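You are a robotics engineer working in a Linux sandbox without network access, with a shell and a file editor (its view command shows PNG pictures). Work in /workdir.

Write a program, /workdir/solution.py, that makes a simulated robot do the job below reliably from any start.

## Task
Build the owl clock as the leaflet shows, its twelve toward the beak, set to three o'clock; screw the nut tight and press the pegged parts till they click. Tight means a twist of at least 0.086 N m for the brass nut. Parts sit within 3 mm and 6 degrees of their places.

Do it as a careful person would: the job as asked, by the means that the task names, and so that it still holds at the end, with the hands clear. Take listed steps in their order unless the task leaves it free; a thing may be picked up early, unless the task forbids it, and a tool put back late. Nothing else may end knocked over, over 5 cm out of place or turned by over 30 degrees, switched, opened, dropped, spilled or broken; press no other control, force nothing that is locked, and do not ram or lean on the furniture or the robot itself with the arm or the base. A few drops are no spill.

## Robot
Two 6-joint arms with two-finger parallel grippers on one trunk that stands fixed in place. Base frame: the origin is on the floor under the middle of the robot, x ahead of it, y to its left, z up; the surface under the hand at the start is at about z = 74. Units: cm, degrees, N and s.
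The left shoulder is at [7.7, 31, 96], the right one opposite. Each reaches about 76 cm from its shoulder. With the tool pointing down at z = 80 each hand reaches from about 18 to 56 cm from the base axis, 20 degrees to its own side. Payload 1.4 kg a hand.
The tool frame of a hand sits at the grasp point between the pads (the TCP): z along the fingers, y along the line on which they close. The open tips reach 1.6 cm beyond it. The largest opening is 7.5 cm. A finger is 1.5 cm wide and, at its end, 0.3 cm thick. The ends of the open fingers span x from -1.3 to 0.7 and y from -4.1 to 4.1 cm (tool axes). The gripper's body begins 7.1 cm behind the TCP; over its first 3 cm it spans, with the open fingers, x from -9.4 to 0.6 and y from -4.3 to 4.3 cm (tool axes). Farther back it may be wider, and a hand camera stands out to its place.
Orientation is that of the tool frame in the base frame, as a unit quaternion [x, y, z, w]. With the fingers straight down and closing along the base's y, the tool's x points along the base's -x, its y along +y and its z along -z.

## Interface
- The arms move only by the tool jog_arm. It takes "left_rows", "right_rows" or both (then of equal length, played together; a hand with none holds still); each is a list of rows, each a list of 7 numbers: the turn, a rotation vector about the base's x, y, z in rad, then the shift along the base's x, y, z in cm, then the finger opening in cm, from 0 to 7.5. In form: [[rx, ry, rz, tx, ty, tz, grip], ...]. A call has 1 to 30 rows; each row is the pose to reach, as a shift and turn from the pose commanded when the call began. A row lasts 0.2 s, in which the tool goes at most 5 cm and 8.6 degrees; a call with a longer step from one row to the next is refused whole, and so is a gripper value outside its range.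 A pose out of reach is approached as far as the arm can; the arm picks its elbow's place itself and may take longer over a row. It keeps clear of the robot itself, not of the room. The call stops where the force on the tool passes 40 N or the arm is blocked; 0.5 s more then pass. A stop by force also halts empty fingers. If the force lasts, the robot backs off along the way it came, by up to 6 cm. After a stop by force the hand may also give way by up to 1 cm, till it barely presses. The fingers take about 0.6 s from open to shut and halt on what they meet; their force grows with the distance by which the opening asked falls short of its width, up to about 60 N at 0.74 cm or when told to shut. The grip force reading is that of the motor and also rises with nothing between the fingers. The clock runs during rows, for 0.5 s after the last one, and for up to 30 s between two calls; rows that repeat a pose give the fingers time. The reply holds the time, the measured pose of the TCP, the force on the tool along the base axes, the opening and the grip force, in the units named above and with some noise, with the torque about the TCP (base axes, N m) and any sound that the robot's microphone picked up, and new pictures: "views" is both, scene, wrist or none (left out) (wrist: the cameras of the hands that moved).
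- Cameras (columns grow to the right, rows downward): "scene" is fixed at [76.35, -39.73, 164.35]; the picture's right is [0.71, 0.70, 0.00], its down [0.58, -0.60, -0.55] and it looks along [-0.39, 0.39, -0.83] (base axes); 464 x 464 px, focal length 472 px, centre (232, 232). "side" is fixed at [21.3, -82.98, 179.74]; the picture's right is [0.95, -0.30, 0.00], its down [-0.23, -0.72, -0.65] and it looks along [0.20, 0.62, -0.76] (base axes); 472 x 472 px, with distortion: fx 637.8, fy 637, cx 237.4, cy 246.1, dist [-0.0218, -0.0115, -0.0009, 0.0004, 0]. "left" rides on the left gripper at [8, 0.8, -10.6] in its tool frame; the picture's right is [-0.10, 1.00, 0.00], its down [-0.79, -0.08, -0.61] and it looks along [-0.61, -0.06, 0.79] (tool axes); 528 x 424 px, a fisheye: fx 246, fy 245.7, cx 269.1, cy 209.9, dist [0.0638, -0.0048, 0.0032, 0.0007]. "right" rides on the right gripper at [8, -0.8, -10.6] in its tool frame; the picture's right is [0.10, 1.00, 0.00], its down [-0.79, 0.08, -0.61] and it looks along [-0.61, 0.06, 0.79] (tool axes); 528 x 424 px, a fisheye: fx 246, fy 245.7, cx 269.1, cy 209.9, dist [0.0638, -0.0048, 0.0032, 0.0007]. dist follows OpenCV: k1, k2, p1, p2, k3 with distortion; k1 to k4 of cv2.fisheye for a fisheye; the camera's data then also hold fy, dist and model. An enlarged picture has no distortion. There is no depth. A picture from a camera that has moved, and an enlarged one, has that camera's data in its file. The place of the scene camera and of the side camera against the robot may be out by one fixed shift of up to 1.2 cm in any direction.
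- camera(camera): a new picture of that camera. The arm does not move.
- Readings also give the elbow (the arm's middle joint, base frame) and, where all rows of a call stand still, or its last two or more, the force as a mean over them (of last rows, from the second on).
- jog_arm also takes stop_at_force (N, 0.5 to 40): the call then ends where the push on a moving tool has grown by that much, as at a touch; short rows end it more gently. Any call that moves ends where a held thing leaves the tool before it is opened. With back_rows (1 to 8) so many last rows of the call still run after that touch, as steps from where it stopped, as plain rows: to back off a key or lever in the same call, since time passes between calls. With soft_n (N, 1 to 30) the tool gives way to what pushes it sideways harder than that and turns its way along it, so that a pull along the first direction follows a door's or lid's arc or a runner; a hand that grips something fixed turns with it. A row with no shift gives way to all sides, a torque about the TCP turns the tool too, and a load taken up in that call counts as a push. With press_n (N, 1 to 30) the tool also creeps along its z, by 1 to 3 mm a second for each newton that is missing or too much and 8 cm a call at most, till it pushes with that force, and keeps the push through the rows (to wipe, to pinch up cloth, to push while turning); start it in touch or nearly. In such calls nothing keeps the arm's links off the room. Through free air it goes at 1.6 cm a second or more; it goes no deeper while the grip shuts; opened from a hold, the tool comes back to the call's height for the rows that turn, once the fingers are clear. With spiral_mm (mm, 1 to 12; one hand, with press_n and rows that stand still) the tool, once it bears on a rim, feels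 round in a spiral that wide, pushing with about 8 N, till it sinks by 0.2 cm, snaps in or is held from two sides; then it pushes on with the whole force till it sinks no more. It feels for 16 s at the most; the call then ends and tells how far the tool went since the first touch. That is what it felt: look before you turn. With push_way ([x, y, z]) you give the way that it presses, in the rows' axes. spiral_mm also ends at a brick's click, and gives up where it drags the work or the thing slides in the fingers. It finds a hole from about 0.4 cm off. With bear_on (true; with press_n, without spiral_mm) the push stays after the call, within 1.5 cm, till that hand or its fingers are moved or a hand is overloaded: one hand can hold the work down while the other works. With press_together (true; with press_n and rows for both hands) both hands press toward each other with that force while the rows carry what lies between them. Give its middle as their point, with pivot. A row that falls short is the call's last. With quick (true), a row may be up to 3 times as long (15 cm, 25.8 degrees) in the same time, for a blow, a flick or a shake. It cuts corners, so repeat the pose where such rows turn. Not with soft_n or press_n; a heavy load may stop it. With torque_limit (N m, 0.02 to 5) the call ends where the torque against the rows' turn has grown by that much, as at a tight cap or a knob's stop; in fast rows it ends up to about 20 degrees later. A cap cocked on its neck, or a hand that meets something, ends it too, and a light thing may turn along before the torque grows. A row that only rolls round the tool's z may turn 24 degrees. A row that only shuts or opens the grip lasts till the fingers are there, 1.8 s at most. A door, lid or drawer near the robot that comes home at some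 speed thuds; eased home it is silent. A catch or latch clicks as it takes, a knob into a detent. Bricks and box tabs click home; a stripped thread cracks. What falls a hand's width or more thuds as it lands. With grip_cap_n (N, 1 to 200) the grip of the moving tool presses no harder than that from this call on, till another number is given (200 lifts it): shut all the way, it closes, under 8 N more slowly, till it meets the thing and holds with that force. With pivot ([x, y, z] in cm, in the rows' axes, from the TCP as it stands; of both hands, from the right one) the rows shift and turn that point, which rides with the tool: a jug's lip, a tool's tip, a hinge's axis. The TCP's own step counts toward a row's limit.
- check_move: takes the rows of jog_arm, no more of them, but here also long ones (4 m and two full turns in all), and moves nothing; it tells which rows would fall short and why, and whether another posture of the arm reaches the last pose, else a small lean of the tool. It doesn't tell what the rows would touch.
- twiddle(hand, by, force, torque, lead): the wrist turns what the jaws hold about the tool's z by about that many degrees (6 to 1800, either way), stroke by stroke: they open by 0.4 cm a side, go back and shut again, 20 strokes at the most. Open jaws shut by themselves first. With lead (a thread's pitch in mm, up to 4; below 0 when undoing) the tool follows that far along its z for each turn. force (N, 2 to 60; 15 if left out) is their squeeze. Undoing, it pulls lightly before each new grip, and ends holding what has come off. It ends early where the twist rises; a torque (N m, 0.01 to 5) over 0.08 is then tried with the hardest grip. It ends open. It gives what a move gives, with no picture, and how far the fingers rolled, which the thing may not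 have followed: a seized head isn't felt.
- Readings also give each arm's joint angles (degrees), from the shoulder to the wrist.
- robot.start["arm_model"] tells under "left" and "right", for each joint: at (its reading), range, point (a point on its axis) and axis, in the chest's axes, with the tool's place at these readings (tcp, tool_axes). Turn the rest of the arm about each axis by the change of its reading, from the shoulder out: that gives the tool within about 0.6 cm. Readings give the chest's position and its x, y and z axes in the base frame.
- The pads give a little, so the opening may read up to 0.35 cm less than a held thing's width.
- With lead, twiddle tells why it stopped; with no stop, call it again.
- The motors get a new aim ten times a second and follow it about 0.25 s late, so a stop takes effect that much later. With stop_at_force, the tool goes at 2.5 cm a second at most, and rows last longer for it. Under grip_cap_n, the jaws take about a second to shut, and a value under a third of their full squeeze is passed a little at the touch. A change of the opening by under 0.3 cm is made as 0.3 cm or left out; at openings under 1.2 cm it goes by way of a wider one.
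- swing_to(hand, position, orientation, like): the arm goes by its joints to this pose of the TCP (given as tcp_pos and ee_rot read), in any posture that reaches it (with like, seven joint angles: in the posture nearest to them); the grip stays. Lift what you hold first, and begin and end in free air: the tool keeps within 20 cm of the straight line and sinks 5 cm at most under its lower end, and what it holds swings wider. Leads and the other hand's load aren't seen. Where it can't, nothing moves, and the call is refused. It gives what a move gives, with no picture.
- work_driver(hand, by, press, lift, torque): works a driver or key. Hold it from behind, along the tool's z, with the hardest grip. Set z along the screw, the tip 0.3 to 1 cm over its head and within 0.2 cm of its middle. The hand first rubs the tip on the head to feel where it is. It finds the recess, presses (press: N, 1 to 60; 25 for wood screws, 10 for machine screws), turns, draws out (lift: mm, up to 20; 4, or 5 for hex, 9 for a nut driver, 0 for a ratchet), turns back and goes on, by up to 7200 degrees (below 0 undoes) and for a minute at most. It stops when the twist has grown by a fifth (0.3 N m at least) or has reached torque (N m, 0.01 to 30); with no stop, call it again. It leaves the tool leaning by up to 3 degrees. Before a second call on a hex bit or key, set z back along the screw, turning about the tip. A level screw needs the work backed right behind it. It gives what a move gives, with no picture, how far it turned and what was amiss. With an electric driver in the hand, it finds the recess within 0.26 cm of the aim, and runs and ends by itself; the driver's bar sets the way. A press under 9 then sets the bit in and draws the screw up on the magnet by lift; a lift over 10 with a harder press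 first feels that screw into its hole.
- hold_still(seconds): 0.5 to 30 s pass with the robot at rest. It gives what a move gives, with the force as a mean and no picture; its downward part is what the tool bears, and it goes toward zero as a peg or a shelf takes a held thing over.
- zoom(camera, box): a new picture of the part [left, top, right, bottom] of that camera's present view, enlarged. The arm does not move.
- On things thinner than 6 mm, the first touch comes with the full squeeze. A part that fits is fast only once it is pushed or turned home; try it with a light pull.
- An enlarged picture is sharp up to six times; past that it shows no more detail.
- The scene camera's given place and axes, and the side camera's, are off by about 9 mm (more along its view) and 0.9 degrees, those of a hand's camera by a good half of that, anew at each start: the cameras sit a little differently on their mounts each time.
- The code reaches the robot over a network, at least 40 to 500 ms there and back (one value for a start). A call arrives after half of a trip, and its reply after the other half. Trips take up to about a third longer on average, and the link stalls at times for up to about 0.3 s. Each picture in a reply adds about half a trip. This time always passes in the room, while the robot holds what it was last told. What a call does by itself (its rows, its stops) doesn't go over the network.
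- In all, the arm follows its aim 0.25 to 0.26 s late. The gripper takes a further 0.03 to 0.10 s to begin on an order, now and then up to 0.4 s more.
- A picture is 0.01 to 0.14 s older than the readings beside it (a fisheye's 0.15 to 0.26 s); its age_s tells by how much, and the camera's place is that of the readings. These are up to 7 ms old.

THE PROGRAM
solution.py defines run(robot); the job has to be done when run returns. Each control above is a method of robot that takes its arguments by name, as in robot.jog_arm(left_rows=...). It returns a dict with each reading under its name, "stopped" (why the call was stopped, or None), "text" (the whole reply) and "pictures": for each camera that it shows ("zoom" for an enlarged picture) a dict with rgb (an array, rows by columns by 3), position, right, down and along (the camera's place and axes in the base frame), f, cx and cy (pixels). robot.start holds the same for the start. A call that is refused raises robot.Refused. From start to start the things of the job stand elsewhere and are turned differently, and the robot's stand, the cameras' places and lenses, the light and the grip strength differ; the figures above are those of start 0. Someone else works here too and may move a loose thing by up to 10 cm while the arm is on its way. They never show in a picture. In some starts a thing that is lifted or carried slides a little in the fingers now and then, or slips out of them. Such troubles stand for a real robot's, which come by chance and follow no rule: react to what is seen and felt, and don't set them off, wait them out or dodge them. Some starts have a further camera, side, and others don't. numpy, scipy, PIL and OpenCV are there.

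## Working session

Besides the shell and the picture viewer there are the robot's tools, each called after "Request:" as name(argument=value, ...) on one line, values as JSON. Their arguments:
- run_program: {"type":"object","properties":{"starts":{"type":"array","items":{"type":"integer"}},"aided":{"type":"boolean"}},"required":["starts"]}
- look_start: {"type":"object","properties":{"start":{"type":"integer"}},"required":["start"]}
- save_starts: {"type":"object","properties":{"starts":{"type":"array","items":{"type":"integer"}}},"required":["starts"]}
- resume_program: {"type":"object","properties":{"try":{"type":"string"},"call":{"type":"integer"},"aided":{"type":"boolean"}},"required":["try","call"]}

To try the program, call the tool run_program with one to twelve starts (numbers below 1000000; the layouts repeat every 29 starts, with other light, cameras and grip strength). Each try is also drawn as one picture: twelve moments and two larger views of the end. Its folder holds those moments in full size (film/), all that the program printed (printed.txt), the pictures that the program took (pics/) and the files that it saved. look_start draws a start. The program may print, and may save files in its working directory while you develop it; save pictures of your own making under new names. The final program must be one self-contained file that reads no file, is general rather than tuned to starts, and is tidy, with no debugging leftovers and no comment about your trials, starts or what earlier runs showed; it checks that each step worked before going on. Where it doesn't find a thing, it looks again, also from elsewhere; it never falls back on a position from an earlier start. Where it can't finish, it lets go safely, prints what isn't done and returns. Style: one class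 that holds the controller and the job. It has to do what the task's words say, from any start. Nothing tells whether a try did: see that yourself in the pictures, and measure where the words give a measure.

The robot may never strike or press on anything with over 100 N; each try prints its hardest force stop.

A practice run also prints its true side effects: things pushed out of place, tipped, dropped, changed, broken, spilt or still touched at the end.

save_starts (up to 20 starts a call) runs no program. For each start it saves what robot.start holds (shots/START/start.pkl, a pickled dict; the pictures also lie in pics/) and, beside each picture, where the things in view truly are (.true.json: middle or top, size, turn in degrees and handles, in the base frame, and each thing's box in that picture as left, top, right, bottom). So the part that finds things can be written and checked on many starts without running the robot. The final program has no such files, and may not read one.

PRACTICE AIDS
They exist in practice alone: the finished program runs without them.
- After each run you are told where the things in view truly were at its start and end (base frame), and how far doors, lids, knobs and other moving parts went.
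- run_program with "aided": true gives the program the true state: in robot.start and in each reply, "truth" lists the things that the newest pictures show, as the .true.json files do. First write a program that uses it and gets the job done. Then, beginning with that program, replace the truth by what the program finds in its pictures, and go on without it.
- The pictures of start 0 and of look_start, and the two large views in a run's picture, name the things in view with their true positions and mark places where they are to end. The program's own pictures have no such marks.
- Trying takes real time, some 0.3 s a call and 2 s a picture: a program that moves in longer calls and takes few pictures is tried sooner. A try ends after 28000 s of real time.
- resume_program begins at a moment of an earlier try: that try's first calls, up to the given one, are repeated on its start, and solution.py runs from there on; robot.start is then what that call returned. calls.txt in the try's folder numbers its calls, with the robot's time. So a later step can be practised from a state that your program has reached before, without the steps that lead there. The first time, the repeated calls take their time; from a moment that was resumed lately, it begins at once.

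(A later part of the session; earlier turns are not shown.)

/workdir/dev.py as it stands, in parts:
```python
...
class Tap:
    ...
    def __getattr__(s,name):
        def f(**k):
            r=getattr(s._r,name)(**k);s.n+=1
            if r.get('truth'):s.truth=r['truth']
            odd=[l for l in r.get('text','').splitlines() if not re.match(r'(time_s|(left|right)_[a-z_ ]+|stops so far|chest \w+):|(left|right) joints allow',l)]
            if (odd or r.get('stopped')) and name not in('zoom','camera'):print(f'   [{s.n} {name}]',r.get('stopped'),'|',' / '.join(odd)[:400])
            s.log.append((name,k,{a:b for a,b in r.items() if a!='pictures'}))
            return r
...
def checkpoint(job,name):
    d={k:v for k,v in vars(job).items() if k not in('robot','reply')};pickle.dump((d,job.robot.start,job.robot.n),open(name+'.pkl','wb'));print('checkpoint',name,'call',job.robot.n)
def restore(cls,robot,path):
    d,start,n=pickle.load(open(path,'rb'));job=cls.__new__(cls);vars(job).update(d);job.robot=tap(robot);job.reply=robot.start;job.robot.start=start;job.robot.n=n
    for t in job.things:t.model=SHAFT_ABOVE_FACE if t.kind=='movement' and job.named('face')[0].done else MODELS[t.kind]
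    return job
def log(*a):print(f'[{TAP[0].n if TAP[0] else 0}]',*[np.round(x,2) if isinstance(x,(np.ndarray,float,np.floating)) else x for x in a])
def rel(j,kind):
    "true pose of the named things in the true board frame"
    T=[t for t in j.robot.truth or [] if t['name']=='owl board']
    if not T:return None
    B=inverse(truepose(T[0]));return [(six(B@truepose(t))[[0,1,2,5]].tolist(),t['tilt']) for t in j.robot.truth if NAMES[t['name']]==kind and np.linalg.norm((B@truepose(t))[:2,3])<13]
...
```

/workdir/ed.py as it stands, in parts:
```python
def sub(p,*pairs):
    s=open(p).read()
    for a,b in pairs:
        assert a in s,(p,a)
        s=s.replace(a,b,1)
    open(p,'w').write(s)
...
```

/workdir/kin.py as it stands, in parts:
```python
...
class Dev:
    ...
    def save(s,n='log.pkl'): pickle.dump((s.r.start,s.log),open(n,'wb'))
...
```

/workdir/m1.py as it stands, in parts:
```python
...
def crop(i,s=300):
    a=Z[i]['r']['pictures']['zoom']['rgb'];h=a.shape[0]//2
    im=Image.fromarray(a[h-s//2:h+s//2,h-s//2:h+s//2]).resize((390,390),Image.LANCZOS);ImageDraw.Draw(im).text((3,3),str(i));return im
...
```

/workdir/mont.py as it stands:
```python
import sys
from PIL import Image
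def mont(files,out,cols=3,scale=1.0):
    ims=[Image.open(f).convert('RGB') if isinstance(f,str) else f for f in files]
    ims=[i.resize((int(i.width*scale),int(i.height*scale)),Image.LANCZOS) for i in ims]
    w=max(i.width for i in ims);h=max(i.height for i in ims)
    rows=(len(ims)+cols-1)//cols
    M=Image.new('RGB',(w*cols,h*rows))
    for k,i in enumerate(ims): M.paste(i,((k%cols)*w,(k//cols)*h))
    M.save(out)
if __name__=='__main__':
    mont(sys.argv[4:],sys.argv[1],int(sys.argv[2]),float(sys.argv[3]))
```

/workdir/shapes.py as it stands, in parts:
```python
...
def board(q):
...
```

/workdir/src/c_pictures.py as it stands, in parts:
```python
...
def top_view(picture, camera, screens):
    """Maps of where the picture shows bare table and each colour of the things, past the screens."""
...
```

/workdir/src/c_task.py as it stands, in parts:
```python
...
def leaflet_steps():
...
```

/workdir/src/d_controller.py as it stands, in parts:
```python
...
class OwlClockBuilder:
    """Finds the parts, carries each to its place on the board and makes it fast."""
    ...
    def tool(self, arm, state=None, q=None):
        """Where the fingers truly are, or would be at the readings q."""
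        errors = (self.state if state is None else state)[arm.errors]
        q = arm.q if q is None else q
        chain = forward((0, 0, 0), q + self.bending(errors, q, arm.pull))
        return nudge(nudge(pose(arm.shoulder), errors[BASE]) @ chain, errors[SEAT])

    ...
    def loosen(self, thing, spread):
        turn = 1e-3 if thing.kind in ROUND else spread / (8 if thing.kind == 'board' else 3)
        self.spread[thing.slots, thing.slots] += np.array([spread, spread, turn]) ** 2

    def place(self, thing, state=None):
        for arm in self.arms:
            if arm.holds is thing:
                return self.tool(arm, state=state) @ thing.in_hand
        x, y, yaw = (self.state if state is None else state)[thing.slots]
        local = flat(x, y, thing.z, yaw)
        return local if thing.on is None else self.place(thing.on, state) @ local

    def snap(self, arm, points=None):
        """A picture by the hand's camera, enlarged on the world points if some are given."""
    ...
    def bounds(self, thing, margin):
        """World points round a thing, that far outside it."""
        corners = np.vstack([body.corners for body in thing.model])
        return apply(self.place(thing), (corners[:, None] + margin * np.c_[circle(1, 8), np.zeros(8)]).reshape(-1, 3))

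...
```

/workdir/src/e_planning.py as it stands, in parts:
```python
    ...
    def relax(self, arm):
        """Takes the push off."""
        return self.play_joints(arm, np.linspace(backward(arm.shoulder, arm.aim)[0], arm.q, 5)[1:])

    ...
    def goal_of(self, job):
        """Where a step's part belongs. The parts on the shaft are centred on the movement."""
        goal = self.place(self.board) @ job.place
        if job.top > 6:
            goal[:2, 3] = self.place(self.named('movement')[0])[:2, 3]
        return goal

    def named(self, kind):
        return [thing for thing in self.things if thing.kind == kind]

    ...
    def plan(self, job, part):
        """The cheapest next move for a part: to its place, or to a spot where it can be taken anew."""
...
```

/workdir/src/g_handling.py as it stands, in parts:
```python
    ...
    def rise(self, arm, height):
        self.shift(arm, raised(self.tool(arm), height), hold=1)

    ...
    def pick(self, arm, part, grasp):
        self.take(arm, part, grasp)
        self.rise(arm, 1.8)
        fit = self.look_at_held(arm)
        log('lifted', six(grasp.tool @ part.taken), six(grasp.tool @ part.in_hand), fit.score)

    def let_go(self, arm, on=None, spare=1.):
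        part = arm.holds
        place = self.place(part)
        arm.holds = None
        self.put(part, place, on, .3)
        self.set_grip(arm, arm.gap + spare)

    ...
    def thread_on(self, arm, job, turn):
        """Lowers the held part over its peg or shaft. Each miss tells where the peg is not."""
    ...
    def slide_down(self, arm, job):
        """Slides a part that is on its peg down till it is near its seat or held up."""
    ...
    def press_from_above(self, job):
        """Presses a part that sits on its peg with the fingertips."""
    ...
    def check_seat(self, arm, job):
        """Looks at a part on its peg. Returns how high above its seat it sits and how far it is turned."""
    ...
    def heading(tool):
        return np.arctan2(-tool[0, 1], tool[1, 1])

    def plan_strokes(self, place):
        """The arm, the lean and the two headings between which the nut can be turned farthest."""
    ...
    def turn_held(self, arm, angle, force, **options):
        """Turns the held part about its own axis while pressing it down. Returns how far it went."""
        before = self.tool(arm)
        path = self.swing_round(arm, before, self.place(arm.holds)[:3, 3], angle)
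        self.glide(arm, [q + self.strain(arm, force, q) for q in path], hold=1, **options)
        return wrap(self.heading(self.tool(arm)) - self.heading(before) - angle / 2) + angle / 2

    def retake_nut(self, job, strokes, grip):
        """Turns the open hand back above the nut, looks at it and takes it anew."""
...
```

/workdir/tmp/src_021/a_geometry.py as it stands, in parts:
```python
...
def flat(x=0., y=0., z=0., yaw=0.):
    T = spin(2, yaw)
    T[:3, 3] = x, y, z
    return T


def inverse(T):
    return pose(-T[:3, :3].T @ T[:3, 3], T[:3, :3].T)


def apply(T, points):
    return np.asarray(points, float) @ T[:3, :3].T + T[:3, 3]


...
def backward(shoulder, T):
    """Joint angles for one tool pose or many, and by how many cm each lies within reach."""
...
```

View /workdir/tmp/leaf.png

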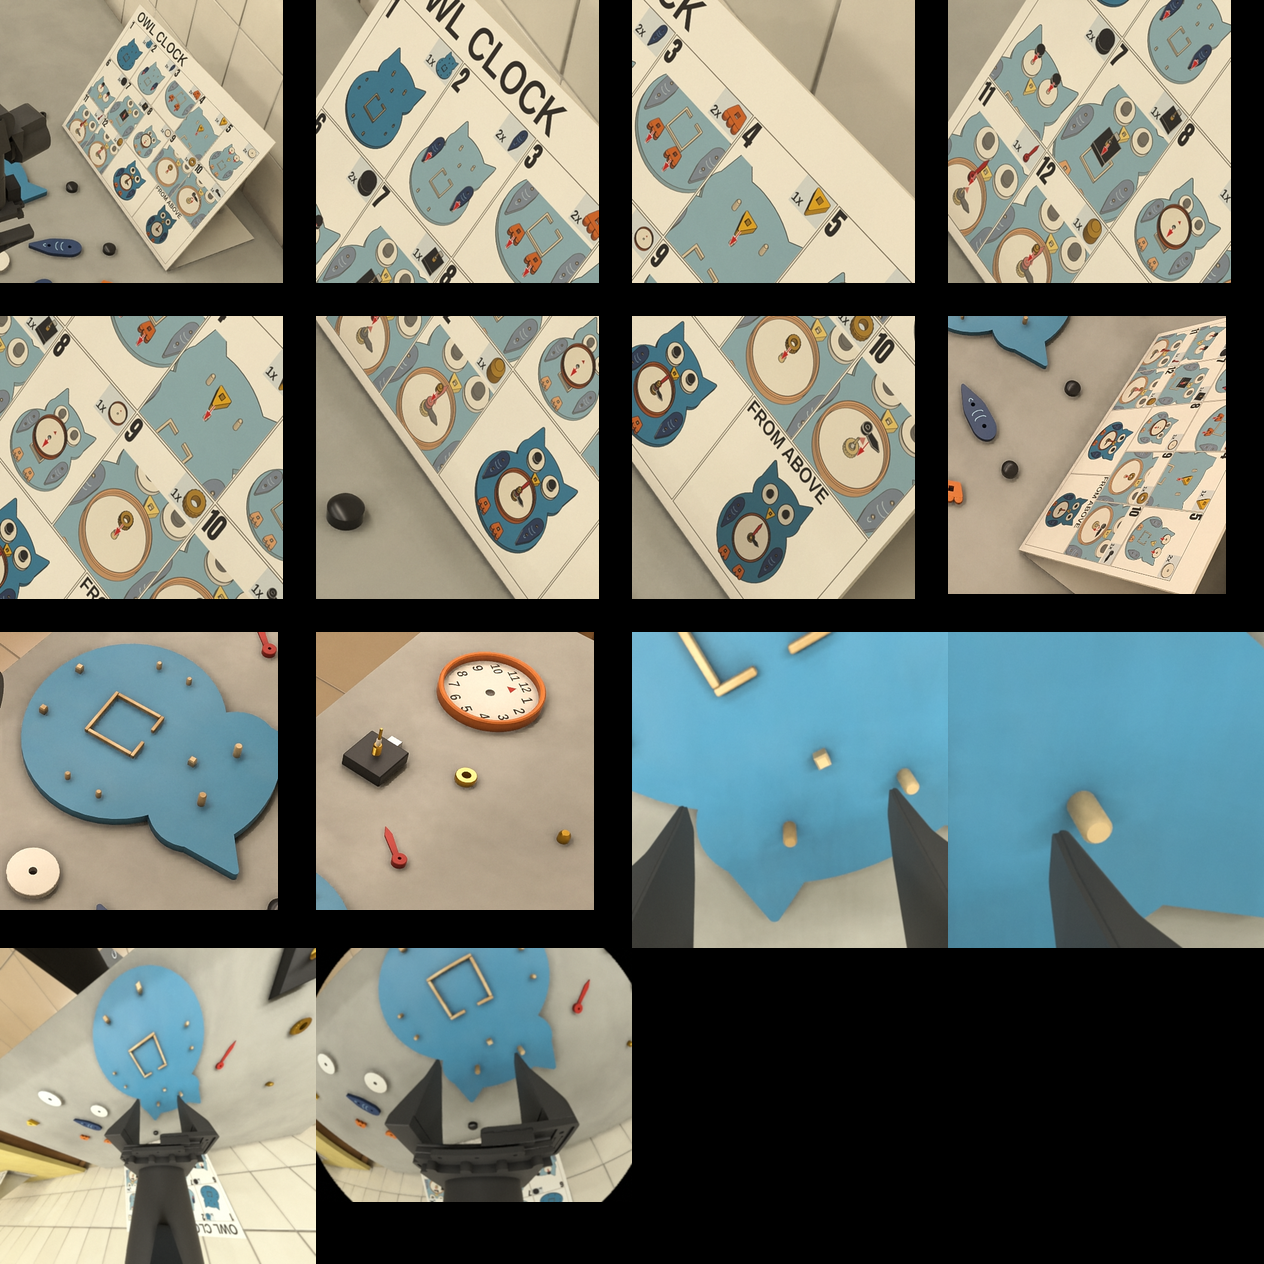

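```bash
cd /workdir && python -c "
from PIL import Image
a=Image.open('runs/001_start0/pics/007_zoom.png');b=Image.open('runs/001_start0/pics/006_zoom.png');c=Image.open('runs/001_start0/pics/002_zoom.png')
print(a.size)
A=a.crop((120,230,330,450)).resize((630,660),Image.BICUBIC).rotate(35)
B=b.crop((250,170,470,410)).resize((605,660),Image.BICUBIC).rotate(35)
m=Image.new('RGB',(1240,660));m.paste(A,(0,0));m.paste(B,(630,0));m.save('tmp/leaf.png')"
```

```text
(472, 472)
```

View /workdir/tmp/leaf.png

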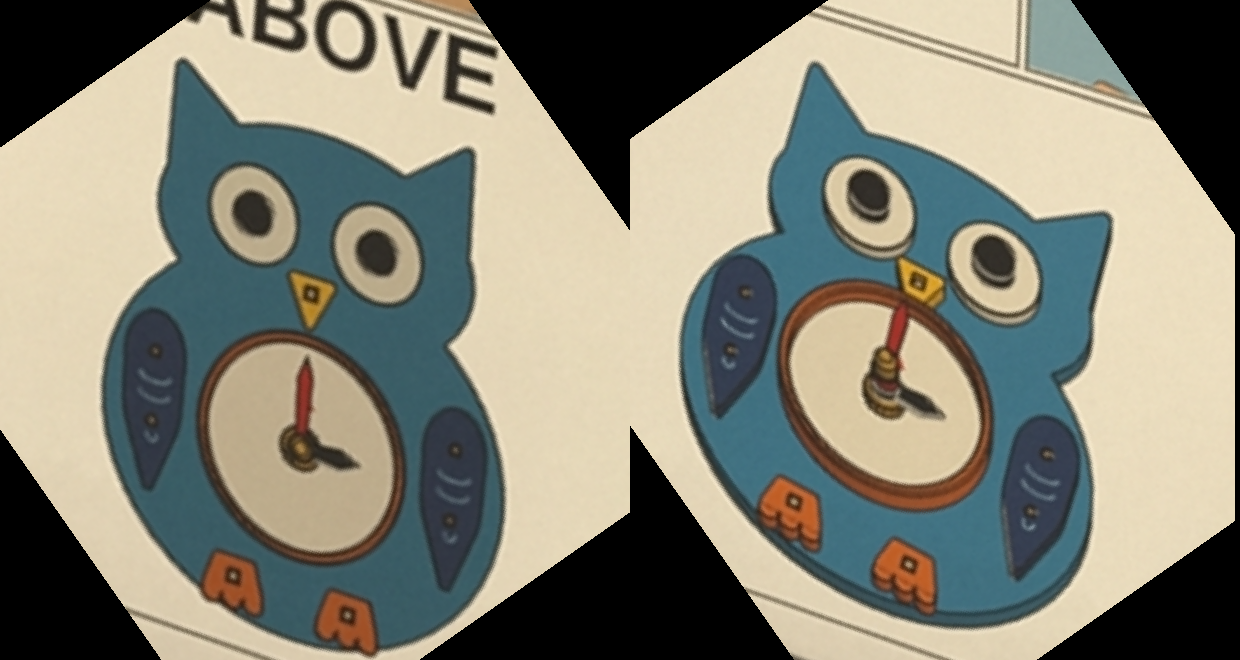

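```bash
cd /workdir; grep -v "^\[[0-9]*\] *truth" runs/023_start0/printed.txt | cut -c1-260 | tail -75; ls runs/023_start0
```

```text
   [707 jog_arm] None | heard: snap
[707] push 30 [ 5.5 -0.9 35.9] 77.5
[711] seat movement 0.79 [-0.02 -0.01  0.08  0.05  0.01 -0.44] 0.0 [([0.04, 0.01, 1.2, -1.0], 0)]
[711] namespace(height=np.float64(0.07560304407415686), turn=np.float64(-0.00666560959318474))
[711] plan left 0.14 None
[724] gripped at [ 0.47 -0.05  0.02 -0.13  0.96  0.19] gap 0.63 0.6
[727] lifted [-0.02  0.17  0.04  0.7  -0.46  2.33] [-0.01  0.16  0.06  0.86 -0.15  2.34] 0.96
[735] dip face 0 1 [-0.05  0.06] 0.77 0.77
[736] slid [-0.    0.03 -0.16]
[740] seat face 0.95 [ 0.    0.04 -0.09  0.    0.03  0.19] 0.16 [([0.07, 0.1, 2.8, 0.0], 0)]
[740] namespace(height=np.float64(0.06515877069004716), turn=np.float64(-0.0013929668875443113))
checkpoint step10 call 740
[740] plan left 0.0 None
[750] gripped at [ 0.02  0.12  0.08 -0.03 -0.06  0.05] gap 2.31 2.4
[753] lifted [-0.02  0.04  0.12  0.09  0.11 -0.07] [-0.02  0.04  0.12 -0.26 -0.2  -0.07] 0.89
[762] dip nut 0 1 [-0.01 -0.12] 0.7 0.7
[763] slid [ 0.08  0.09 -0.53]
[763] 79.22 -140.78 0.0
[765] turned -209.01 -208.65 [ 2.3 -4.5  2.7] [0.02, -0.05, 0.12] [   0.16   -0.05    3.62    2.82    1.98 -178.87]
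[772] seat nut 0.84 [-0.02 -0.   -0.03 -0.08 -0.14 -0.  ] 0.54 [([0.05, 0.0, 3.7, 178.0], 0)]
[774] retake 3.73 [ 0.05  0.04 -0.03 -0.17  0.06  0.15]
[777] turned -219.72 -219.67 [ 4.1 -4.3  2. ] [0.1, 0.17, 0.07] [   0.11   -0.15    3.59    0.23   -0.82 -138.08]
[784] seat nut 0.86 [-0.02  0.02 -0.01 -0.22 -0.1   0.  ] 0.47 [([0.05, 0.0, 3.6, -43.0], 0)]
[785] retake 3.67 [-0.05 -0.13 -0.04  0.26  0.07 -0.1 ]
[788] turned -220.18 -220.48 [ 1.  -4.   1.5] [0.01, -0.07, 0.1] [   0.2    -0.08    3.53    0.17   -0.58 -138.89]
[795] seat nut 0.84 [-0.02  0.01  0.   -0.12 -0.01  0.  ] 0.4 [([0.05, 0.0, 3.6, 99.0], 0)]
[796] retake 3.61 [ 0.15 -0.11 -0.02  0.11 -0.01  0.12]
[799] turned -220.0 -219.83 [ 3.9 -4.4  1.6] [0.0, 0.0, 0.09] [   0.22   -0.1     3.48    0.16   -0.42 -138.25]
[806] seat nut 0.87 [-0.03  0.01  0.01 -0.12 -0.15  0.  ] 0.35 [([0.05, 0.0, 3.5, -120.0], 0)]
[808] retake 3.55 [ 0.05  0.06  0.02 -0.18 -0.02 -0.02]
[811] turned -219.82 -219.54 [ 2.7 -3.9  1.1] [-0.08, -0.06, 0.09] [   0.15   -0.09    3.44    0.15   -0.27 -137.96]
[818] seat nut 0.82 [-0.03  0.01  0.   -0.15 -0.1   0.  ] 0.29 [([0.05, 0.0, 3.5, 18.0], 0)]
[820] retake 3.49 [-0.01  0.11  0.05 -0.11 -0.05  0.32]
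[823] turned -219.73 -219.37 [ 4.3 -3.8  1. ] [-0.01, -0.02, 0.07] [   0.14   -0.02    3.39    0.2    -0.35 -137.78]
[830] seat nut 0.87 [-0.03  0.01  0.01 -0.21 -0.17  0.  ] 0.23 [([0.05, 0.0, 3.4, 163.0], 0)]
[831] retake 3.43 [ 0.03 -0.11  0.01  0.21  0.08  0.1 ]
[834] turned -219.9 -219.73 [ 3.4 -4.   1. ] [-0.01, -0.01, 0.08] [   0.21   -0.02    3.28    0.53   -0.49 -138.15]
[841] seat nut 0.87 [-0.03  0.01 -0.   -0.09 -0.17 -0.  ] 0.17 [([0.05, 0.0, 3.4, -55.0], 0)]
[842] retake 3.37 [ 0.08 -0.14 -0.01 -0.2   0.09 -0.06]
[845] turned -220.22 -220.03 [ 2.9 -3.4  0.8] [-0.07, -0.05, 0.09] [   0.34    0.07    3.21    0.74   -0.44 -138.44]
[852] seat nut 0.84 [-0.04  0.    0.02 -0.03 -0.23 -0.  ] 0.11 [([-0.05, 0.02, 3.3, 83.0], 0)]
[854] retake 3.32 [ 0.07  0.04  0.01 -0.29 -0.04  0.25]
[857] turned -219.74 -219.65 [ 3.8 -4.3  0.8] [-0.01, -0.07, 0.1] [   0.22    0.06    3.2     0.52   -0.16 -138.06]
[864] seat nut 0.88 [-0.04  0.    0.01 -0.1  -0.24 -0.  ] 0.06 [([-0.05, 0.02, 3.3, -135.0], 0)]
[866] retake 3.26 [-0.02  0.06  0.1  -0.13 -0.05  0.03]
   [868 jog_arm] stopped in row 30 (left hand): the torque grew by the amount asked; the commanded pose is now the measured one | stopped in row 30 (left hand): the torque grew by the amount asked; the commanded pose is now the measured one
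[868] turned -219.7 -200.83 [-1.4  2.2  1. ] [0.04, 0.1, -0.19] [   0.35   -0.01    3.2     1.11   -0.8  -119.24]
[878] seat nut 0.84 [-0.04  0.    0.   -0.07 -0.14  0.  ] 0.01 [([-0.05, 0.02, 3.2, 36.0], 0)]
[879] retake 3.21 [-0.03  0.03 -0.01 -0.04 -0.   -0.07]
checkpoint seated call 880
[883] step -5.52 [-6.5  1.7  2.9] [-0.04, 0.14, 0.13] -1.16 [([-0.05, 0.02, 3.2, 30.0], 0)] [([-0.15, 0.03, 2.8, -6.0], 0)]
[885] step -5.04 [-6.3  3.5  2.5] [-0.11, 0.03, 0.22] -1.66 [([-0.05, 0.02, 3.2, 25.0], 0)] [([-0.15, 0.03, 2.8, -6.0], 0)]
[887] step -4.57 [-5.8  0.8  2.4] [0.03, -0.04, 0.27] -1.97 [([-0.05, 0.02, 3.2, 21.0], 0)] [([-0.15, 0.03, 2.8, -6.0], 0)]
[889] step -4.5 [-7.7  3.   1.7] [-0.17, -0.28, 0.38] -2.06 [([-0.05, 0.02, 3.2, 16.0], 0)] [([-0.15, 0.03, 2.8, -6.0], 0)]
[891] step -4.05 [-6.8  1.4  2.9] [-0.08, -0.26, 0.46] -2.44 [([-0.05, 0.02, 3.2, 12.0], 0)] [([-0.15, 0.03, 2.8, -6.0], 0)]
[893] step -3.33 [-7.4  3.1  2.5] [-0.14, -0.16, 0.53] -3.2 [([-0.05, 0.02, 3.2, 9.0], 0)] [([-0.15, 0.03, 2.8, -6.0], 0)]
[895] step -3.27 [-6.6  3.2  2.5] [-0.09, -0.17, 0.53] -3.11 [([0.05, 0.0, 3.2, 7.0], 0)] [([-0.05, 0.02, 2.8, -6.0], 0)]
[897] step -3.49 [-6.9  2.4  1.9] [-0.06, -0.09, 0.46] -2.91 [([0.05, 0.0, 3.2, 7.0], 0)] [([-0.05, 0.02, 2.8, -6.0], 0)]
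[899] step -3.51 [-7.2  3.1  1.2] [-0.17, -0.18, 0.41] -2.96 [([0.05, 0.0, 3.2, 6.0], 0)] [([-0.05, 0.02, 2.8, -6.0], 0)]
[901] step -4.0 [-4.9  3.3  2.3] [-0.07, 0.01, 0.29] -2.32 [([0.05, 0.0, 3.2, 6.0], 0)] [([-0.05, 0.02, 2.8, -6.0], 0)]
[903] step -4.7 [-4.   2.7  1.4] [-0.05, 0.08, 0.22] -1.66 [([0.05, 0.0, 3.2, 6.0], 0)] [([-0.05, 0.02, 2.8, -6.0], 0)]
[905] step -3.67 [-6.3  2.4  2.7] [-0.07, -0.06, 0.39] -2.66 [([0.05, 0.0, 3.2, 6.0], 0)] [([-0.05, 0.02, 2.8, -6.0], 0)]
[907] step -4.55 [-4.6  2.7  3.4] [-0.01, 0.03, 0.2] -1.96 [([0.05, 0.0, 3.2, 2.0], 0)] [([-0.05, 0.02, 2.8, -6.0], 0)]
[909] step -5.13 [-7.6  4.8  1.2] [-0.24, -0.12, 0.19] -1.48 [([0.05, 0.0, 3.2, -3.0], 0)] [([-0.05, 0.02, 2.8, -6.0], 0)]
[911] step -4.53 [-6.1  3.4  2.5] [-0.03, 0.09, 0.24] -1.95 [([0.05, 0.0, 3.2, -7.0], 0)] [([-0.05, 0.02, 2.8, -6.0], 0)]
[913] step -4.53 [-5.8  1.9  1.6] [-0.02, 0.05, 0.23] -1.92 [([0.05, 0.0, 3.2, -12.0], 0)] [([-0.05, 0.02, 2.8, -6.0], 0)]
[915] step -4.71 [-5.5  2.3  1.6] [-0.1, -0.07, 0.27] -1.8 [([0.05, 0.0, 3.2, -17.0], 0)] [([-0.05, 0.02, 2.8, -6.0], 0)]
[917] step -4.47 [-6.5  4.   2.3] [-0.14, 0.02, 0.28] -2.02 [([0.05, 0.0, 3.2, -21.0], 0)] [([-0.05, 0.02, 2.8, -6.0], 0)]
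[919] step -4.35 [-5.8  4.8  2.2] [-0.11, 0.04, 0.27] -2.13 [([0.05, 0.0, 3.2, -25.0], 0)] [([-0.05, 0.02, 2.8, -6.0], 0)]
[921] step -4.11 [-6.1  3.1  1.8] [-0.03, 0.0, 0.25] -2.28 [([0.05, 0.0, 3.2, -30.0], 0)] [([-0.05, 0.02, 2.8, -6.0], 0)]
[923] step -4.26 [-5.8  2.2  1.8] [-0.01, -0.07, 0.3] -2.15 [([0.05, 0.0, 3.2, -34.0], 0)] [([-0.05, 0.02, 2.8, -6.0], 0)]
[925] step -4.38 [-6.2  4.5  1.5] [0.08, 0.1, 0.26] -2.09 [([0.05, 0.0, 3.2, -38.0], 0)] [([-0.05, 0.02, 2.8, -6.0], 0)]
[930] seat nut 0.83 [-0.01 -0.    0.04  0.07 -0.05  0.  ] 0.0 [([0.05, 0.0, 3.2, -38.0], 0)]
[930] namespace(height=np.float64(0.04145411683722955), turn=0.0)
checkpoint step11 call 930
calls.txt
film
film.png
fits
notes.txt
pics
printed.txt
seated.pkl
solution.py
step10.pkl
step11.pkl
```

```bash
cd /workdir && cat ed.py && python - <<'E'
import pickle
s=pickle.load(open('shots/3/start.pkl','rb'))
print([k for k in s if not k.startswith(('left','right'))]);print(s['text'][:300])
E
sed -n '880,884p' runs/023_start0/calls.txt | cut -c1-300
python - <<'E'
from ed import *
sub('/workdir/dev.py',("if (odd or r.get('stopped')) and name not in('zoom','camera'):","if name in('zoom','camera'):odd=[l for l in odd if 'heard' in l]\n            if odd or r.get('stopped'):"))
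E
cat > solution.py <<'E'
import sys
sys.path.insert(0,'/workdir')
from exp import *
def run(robot):
    j=restore(OwlClockBuilder,robot,'/workdir/runs/018_start0/step9.pkl');j.steps=leaflet_steps();M=j.named('movement')[0];j.working=j.arms[0]
    for a in j.arms:a.approaches=0
    job=j.steps[9];job.part=M;j.sounds=[];j.press_from_above(job);log(j.check_seat(j.working,job));M.z=1.2
    for n,job in list(enumerate(j.steps))[10:12]:
        part=job.part=j.named(job.kind)[0];p=j.plan(job,part);arm=p.arm;j.pick(arm,part,p.grasp);j.sounds=[]
        j.thread_on(arm,job,p.turn);j.slide_down(arm,job)
        if job.kind=='nut':
            nut=part;S=j.plan_strokes(j.goal_of(job))
            for k in range(16):
                a=-((j.heading(j.tool(arm))-S.end)%(2*np.pi));z=3.8 if k==0 else nut.z
                d=j.turn_held(arm,a,3 if k<2 else 1.5,speed=3,torque_limit=.1);r=j.reply
                j.relax(arm);j.let_go(arm,j.board,spare=2.);nut.z=max(3.2,z+d/(2*np.pi)*.1)
                j.retake_nut(job,S,25)
                if k==8:break
            checkpoint(j,'seated')
            def steps(n,size):
                for k in range(n):
                    d=j.turn_held(arm,-size*DEG,1,speed=1);r=j.reply;j.snap(arm,j.bounds(nut,1))
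                    lag=(backward(arm.shoulder,arm.aim)[0]-arm.q)[5]/DEG
                    print('S',round(d/DEG,1),r[arm.hand+'_ft_torque'][2],round(lag,2),round(arm.gap,2),rel(j,'nut')[0][0][2:],rel(j,'face')[0][0][3])
                    yield lag
            def again(g):
                j.relax(arm);j.let_go(arm,j.board,spare=2.);j.retake_nut(job,S,g);print('grip',g)
            hard=0
            for turn in range(3):
                for lag in steps(20,11):
                    hard=hard+1 if lag<-1.3 else 0
                    if hard>4:break
                if hard>4:break
                again(25)
            print([t for t in j.robot.truth if t['name']=='brass nut'])
            again(40);list(steps(6,7))
            again(60);list(steps(12,7))
            j.relax(arm)
        j.let_go(arm,j.board);part.done=True;M.model=SHAFT_ABOVE_FACE;j.loosen(M,.15)
        j.rise(arm,3);log(j.check_seat(arm,job));part.z=job.place[2,3]
E
```

```text
def sub(p,*pairs):
    s=open(p).read()
    for a,b in pairs:
        assert a in s,(p,a)
        s=s.replace(a,b,1)
    open(p,'w').write(s)
def between(p,a,b,new):
    s=open(p).read();i=s.index(a);k=s.index(b,i) if b else len(s)
    open(p,'w').write(s[:i]+new+s[k:])
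['stopped', 'text', 'time_s', 'chest position', 'chest axes', 'pictures', 'arm_model']
time_s: 0.0
left_tcp_pos: [35.11, 18.42, 95.42]
left_ee_rot: [0.003, 1.0, -0.001, 0.003]
left_contact_force: [-0.7, 0.0, 0.3]
left_ft_torque: [-0.03, -0.01, -0.06]
left_finger_gap: 7.51
left_gripper_force: 0.0
left_joint angles: [19.1, 18.0, 0.0, 89.5, 72.2, 90.0, 18.8]
left_elbow: [15.6, 26.7, 121.
880 1803.5 s jog_arm
881 1804.4 s jog_arm
882 1806.3 s jog_arm
883 1806.5 s zoom
884 1808.5 s jog_arm
```

Request:
resume_program(try="018_start0", call=690, aided=true)

```text
start 0: the program crashed; ended at 1903 s after 283 calls; force stops 0; side effects: none; picture: runs/024_start0/film.png
truly, at the start (base frame, cm): owl board middle [42.3, 11.5, 75.4], turned -82.0 degrees; clock face middle [35.6, 58.2, 74.7], turned -36.0 degrees; eye disc middle [43.1, -7.9, 74.4], turned 108.0 degrees; eye disc middle [34.0, -17.5, 74.4], turned -165.0 degrees; clock movement middle [32.5, 40.9, 76.6], turned -1.0 degrees; brass nut middle [41.3, 44.9, 74.4], turned 159.0 degrees; hour hand middle [64.0, 26.0, 74.4], turned -113.0 degrees; minute hand middle [41.4, 31.7, 74.4], turned 53.0 degrees; centre cap middle [53.8, 44.8, 74.5], turned -7.0 degrees; owl wing middle [54.6, -8.1, 74.4], turned -112.0 degrees; owl pupil middle [64.0, -11.4, 74.7], turned 104.0 degrees; owl foot middle [60.0, -19.7, 74.5], turned 34.0 degrees; owl wing middle [46.9, -17.6, 74.4], turned -60.0 degrees; owl pupil middle [63.0, 5.2, 74.7], turned -121.0 degrees; owl foot middle [53.1, -27.2, 74.5], turned -144.0 degrees; owl beak middle [38.1, -36.2, 74.6], turned 2.0 degrees
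truly, at the end (base frame, cm): owl board middle [44.8, 11.5, 75.4], turned -103.0 degrees; clock face middle [40.9, 12.4, 77.5], turned -105.0 degrees; eye disc middle [51.4, 6.3, 75.7], turned -73.0 degrees; eye disc middle [53.0, 13.3, 75.7], turned 152.0 degrees; clock movement middle [41.7, 12.2, 77.8], turned -103.0 degrees; brass nut middle [41.0, 12.4, 77.6], turned -103.0 degrees; hour hand middle [64.0, 26.0, 74.4], turned -113.0 degrees; minute hand middle [41.4, 31.7, 74.4], turned 53.0 degrees; centre cap middle [53.8, 44.8, 74.5], turned -7.0 degrees; owl wing middle [42.9, 21.0, 75.7], turned -103.0 degrees; owl pupil middle [53.0, 13.3, 76.8], turned -102.0 degrees; owl foot middle [33.5, 17.6, 75.7], turned -104.0 degrees; owl wing middle [38.9, 3.8, 75.7], turned -103.0 degrees; owl pupil middle [51.4, 6.3, 76.8], turned -176.0 degrees; owl foot middle [32.0, 11.0, 75.7], turned -104.0 degrees; owl beak middle [48.6, 10.6, 75.8], turned -104.0 degrees
2 2.29 [3.2, 131.0] -1.0
S -10.5 0.09 -1.01 2.29 [3.2, 121.0] -1.0
S -10.4 0.12 -1.13 2.29 [3.2, 110.0] -2.0
S -10.4 0.1 -1.15 2.29 [3.2, 100.0] -2.0
S -10.5 0.07 -1.13 2.29 [3.2, 89.0] -2.0
S -10.1 0.09 -1.43 2.29 [3.2, 79.0] -2.0
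S -10.3 0.1 -1.27 2.29 [3.2, 69.0] -2.0
S -10.5 0.14 -1.13 2.29 [3.2, 59.0] -2.0
S -10.4 0.1 -1.13 2.29 [3.2, 48.0] -2.0
S -9.7 0.22 -1.76 2.29 [3.2, 40.0] -2.0
S -10.0 0.19 -1.55 2.25 [3.2, 37.0] -2.0
S -9.1 0.32 -2.47 2.25 [3.2, 31.0] -2.0
[897] seat nut 0.86 [-0.02  0.    0.09 -0.1  -0.03 -0.  ] -0.07 [([0.05, 0.0, 3.2, 31.0], 0)]
[900] retake 3.2 [ 0.11 -0.09 -0.19  0.3   0.08  0.29]
grip 25
S -9.3 0.25 -2.32 2.27 [3.2, 23.0] -2.0
S -10.0 0.22 -1.56 2.31 [3.2, 22.0] -2.0
[{'name': 'brass nut', 'centre': [38.5, 11.0, 77.6], 'size': [2.4, 2.4, 0.8], 'yaw': -60.0, 'tilt': 0, 'foot_top_z': [77.2, 78.0]}]
[911] seat nut 0.85 [ 0.01 -0.01  0.06  0.11  0.1   0.  ] -0.03 [([0.05, 0.0, 3.2, 22.0], 0)]
[913] retake 3.2 [ 0.01  0.11  0.06 -0.05  0.02  0.1 ]
grip 40
S -5.6 0.3 -1.77 2.23 [3.2, 20.0] -2.0
S -5.5 0.4 -2.23 2.23 [3.2, 16.0] -2.0
S -5.1 0.43 -2.38 2.25 [3.2, 13.0] -2.0
S -4.3 0.44 -3.18 2.27 [3.2, 11.0] -2.0
S -4.4 0.38 -3.04 2.29 [3.2, 11.0] -2.0
S -4.9 0.32 -2.57 2.31 [3.2, 10.0] -2.0
[932] seat nut 0.87 [ 0.02 -0.    0.01  0.06  0.04  0.  ] 0.02 [([-0.05, 0.02, 3.2, 10.0], 0)]
[934] retake 3.22 [-0.09 -0.02 -0.    0.03 -0.15 -0.04]
grip 60
S -5.0 0.38 -2.59 2.27 [3.2, 10.0] -2.0
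S -6.4 0.18 -1.28 2.23 [3.2, 10.0] -2.0
S -5.0 0.43 -2.63 2.21 [3.2, 10.0] -2.0
S -4.0 0.55 -3.39 2.21 [3.2, 8.0] -2.0
S -4.0 0.59 -3.22 2.21 [3.2, 4.0] -2.0
S -3.6 0.55 -3.41 2.23 [3.2, 3.0] -1.0
S -4.0 0.54 -3.23 2.23 [3.2, 3.0] -1.0
S -3.7 0.6 -3.33 2.23 [3.2, 2.0] -1.0
S -3.5 0.61 -3.76 2.23 [3.2, 2.0] -1.0
S -3.4 0.63 -3.77 2.23 [3.2, 1.0] -1.0
S -3.9 0.52 -3.2 2.23 [3.2, 0.0] -2.0
S -3.6 0.54 -3.71 2.23 [3.2, 0.0] -2.0
Traceback (most recent call last):
  File "solution.py", line 40, in run
    j.rise(arm,3);log(j.check_seat(arm,job));part.z=job.place[2,3]
                      ~~~~~~~~~~~~^^^^^^^^^
  File "owl", line 1569, in check_seat
    self.seek_board(arm)
    ~~~~~~~~~~~~~~~^^^^^
  File "owl", line 1241, in seek_board
    raise RuntimeError('the owl board is not to be seen')
RuntimeError: the owl board is not to be seen
```

```bash
cd /workdir && grep -n "heard\|sought\|surprise" runs/024_start0/printed.txt | cut -c1-200; grep "^S\|^grip" runs/024_start0/printed.txt | head -12; ls runs/024_start0/fits | tail -22; python mont.py tmp/m.png 4 0.7 $(ls runs/024_start0/fits/*board.jpg | tail -8)
```

```text
4:   [698 jog_arm] None | heard: snap
S -10.6 0.07 -0.77 2.29 [3.3, -146.0] -1.0
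S -11.0 0.09 -0.54 2.29 [3.3, -157.0] -1.0
S -10.6 0.1 -1.13 2.29 [3.3, -167.0] -1.0
S -10.5 0.07 -1.23 2.29 [3.3, -178.0] -1.0
S -10.3 0.07 -1.36 2.29 [3.2, 172.0] -1.0
S -10.5 0.08 -1.08 2.29 [3.2, 162.0] -1.0
S -10.4 0.12 -1.26 2.29 [3.2, 152.0] -1.0
S -10.5 0.11 -1.11 2.29 [3.2, 141.0] -1.0
S -10.3 0.1 -1.22 2.29 [3.2, 131.0] -1.0
S -10.5 0.09 -1.01 2.29 [3.2, 121.0] -1.0
S -10.4 0.12 -1.13 2.29 [3.2, 110.0] -2.0
S -10.4 0.1 -1.15 2.29 [3.2, 100.0] -2.0
0848_shaft.jpg
0896_board.jpg
0897_nut.jpg
0897_shaft.jpg
0910_board.jpg
0911_nut.jpg
0911_shaft.jpg
0931_board.jpg
0932_nut.jpg
0932_shaft.jpg
0963_board.jpg
0963_board.pkl
0965_board.jpg
0965_board.pkl
0967_board.jpg
0967_board.pkl
0969_board.jpg
0969_board.pkl
0971_board.jpg
0971_board.pkl
0973_board.jpg
0973_board.pkl
```

View /workdir/tmp/m.png

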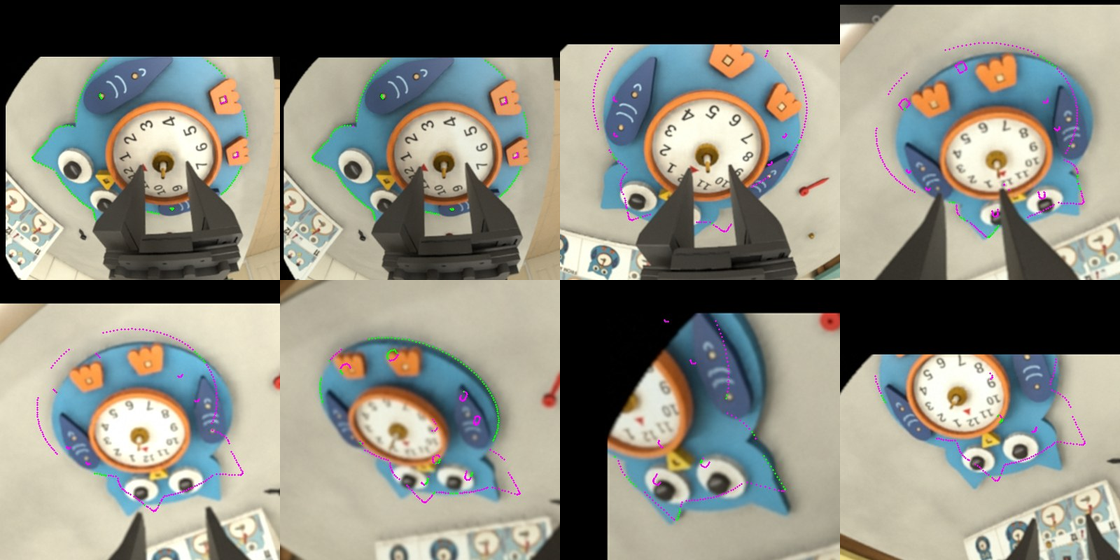

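```bash
cd /workdir; cat > t5.py <<'E'
from dev import *
d,start,n=pickle.load(open('runs/024_start0/seated.pkl','rb'));j=OwlClockBuilder.__new__(OwlClockBuilder);vars(j).update(d);arm=j.arms[0]
ims=[]
for f in sorted(glob.glob('runs/024_start0/fits/09[67]*board.pkl')):
    p,kind,a,k=pickle.load(open(f,'rb'));p['smooth']=cv2.GaussianBlur(p['rgb'].astype('f4'),(0,0),.7)
    cam=j.place(j.board)@inverse(a[0]);v=top_view(p,cam,a[2][:2])
    out=[]
    for g in (v['blue'].astype('f4')-v['bare'],v['blue']+.3*(v['navy']|v['warm']|v['white']).astype('f4')-v['bare']):
        best=0,None
        for yaw in np.arange(0,360,4)*DEG:
            o=np.zeros((105,105),'f4')
            for plate in MODELS['board'][:4]:cv2.fillConvexPoly(o,cv2.convexHull((apply(flat(yaw=yaw),plate.corners)[:,1::-1]/.4+52.5).astype('i4')),1.)
            _,m,_,(c,r)=cv2.minMaxLoc(cv2.filter2D(g[::2,::2].astype('f4'),-1,o,borderType=0))
            if m>best[0]:best=m,(r*.4,round(c*.4-75,1),round(yaw/DEG))
        out.append((round(best[0]*.16),np.round(best[1],1)))
    print(out);im=np.zeros(MAP_SHAPE+(3,),'u1')
    for nme,c in dict(bare=(120,120,120),blue=(0,120,255),navy=(0,0,130),white=(255,255,255),warm=(255,120,0),dark=(60,0,60)).items():im[v[nme]>0]=c
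    ims.append(im[100:360,320:560])
Image.fromarray(np.hstack(ims)).save('tmp/m.png')
E
python t5.py
```

```text
[(19, array([ 20.8,   3. , 292. ])), (65, array([ 40.4,  12.2, 260. ]))]
[(28, array([ 40.8,  12.6, 256. ])), (83, array([ 40.8,  12.6, 256. ]))]
[(45, array([ 40.8,  12.2, 256. ])), (101, array([ 40.8,  12.2, 256. ]))]
[(11, array([69.2,  4.6, 76. ])), (63, array([ 41.2,  11.4, 260. ]))]
[(39, array([ 41.2,  11.8, 256. ])), (74, array([ 41.2,  12.2, 256. ]))]
[(47, array([ 40.8,  11.4, 260. ])), (85, array([ 40.8,  11.8, 260. ]))]
```

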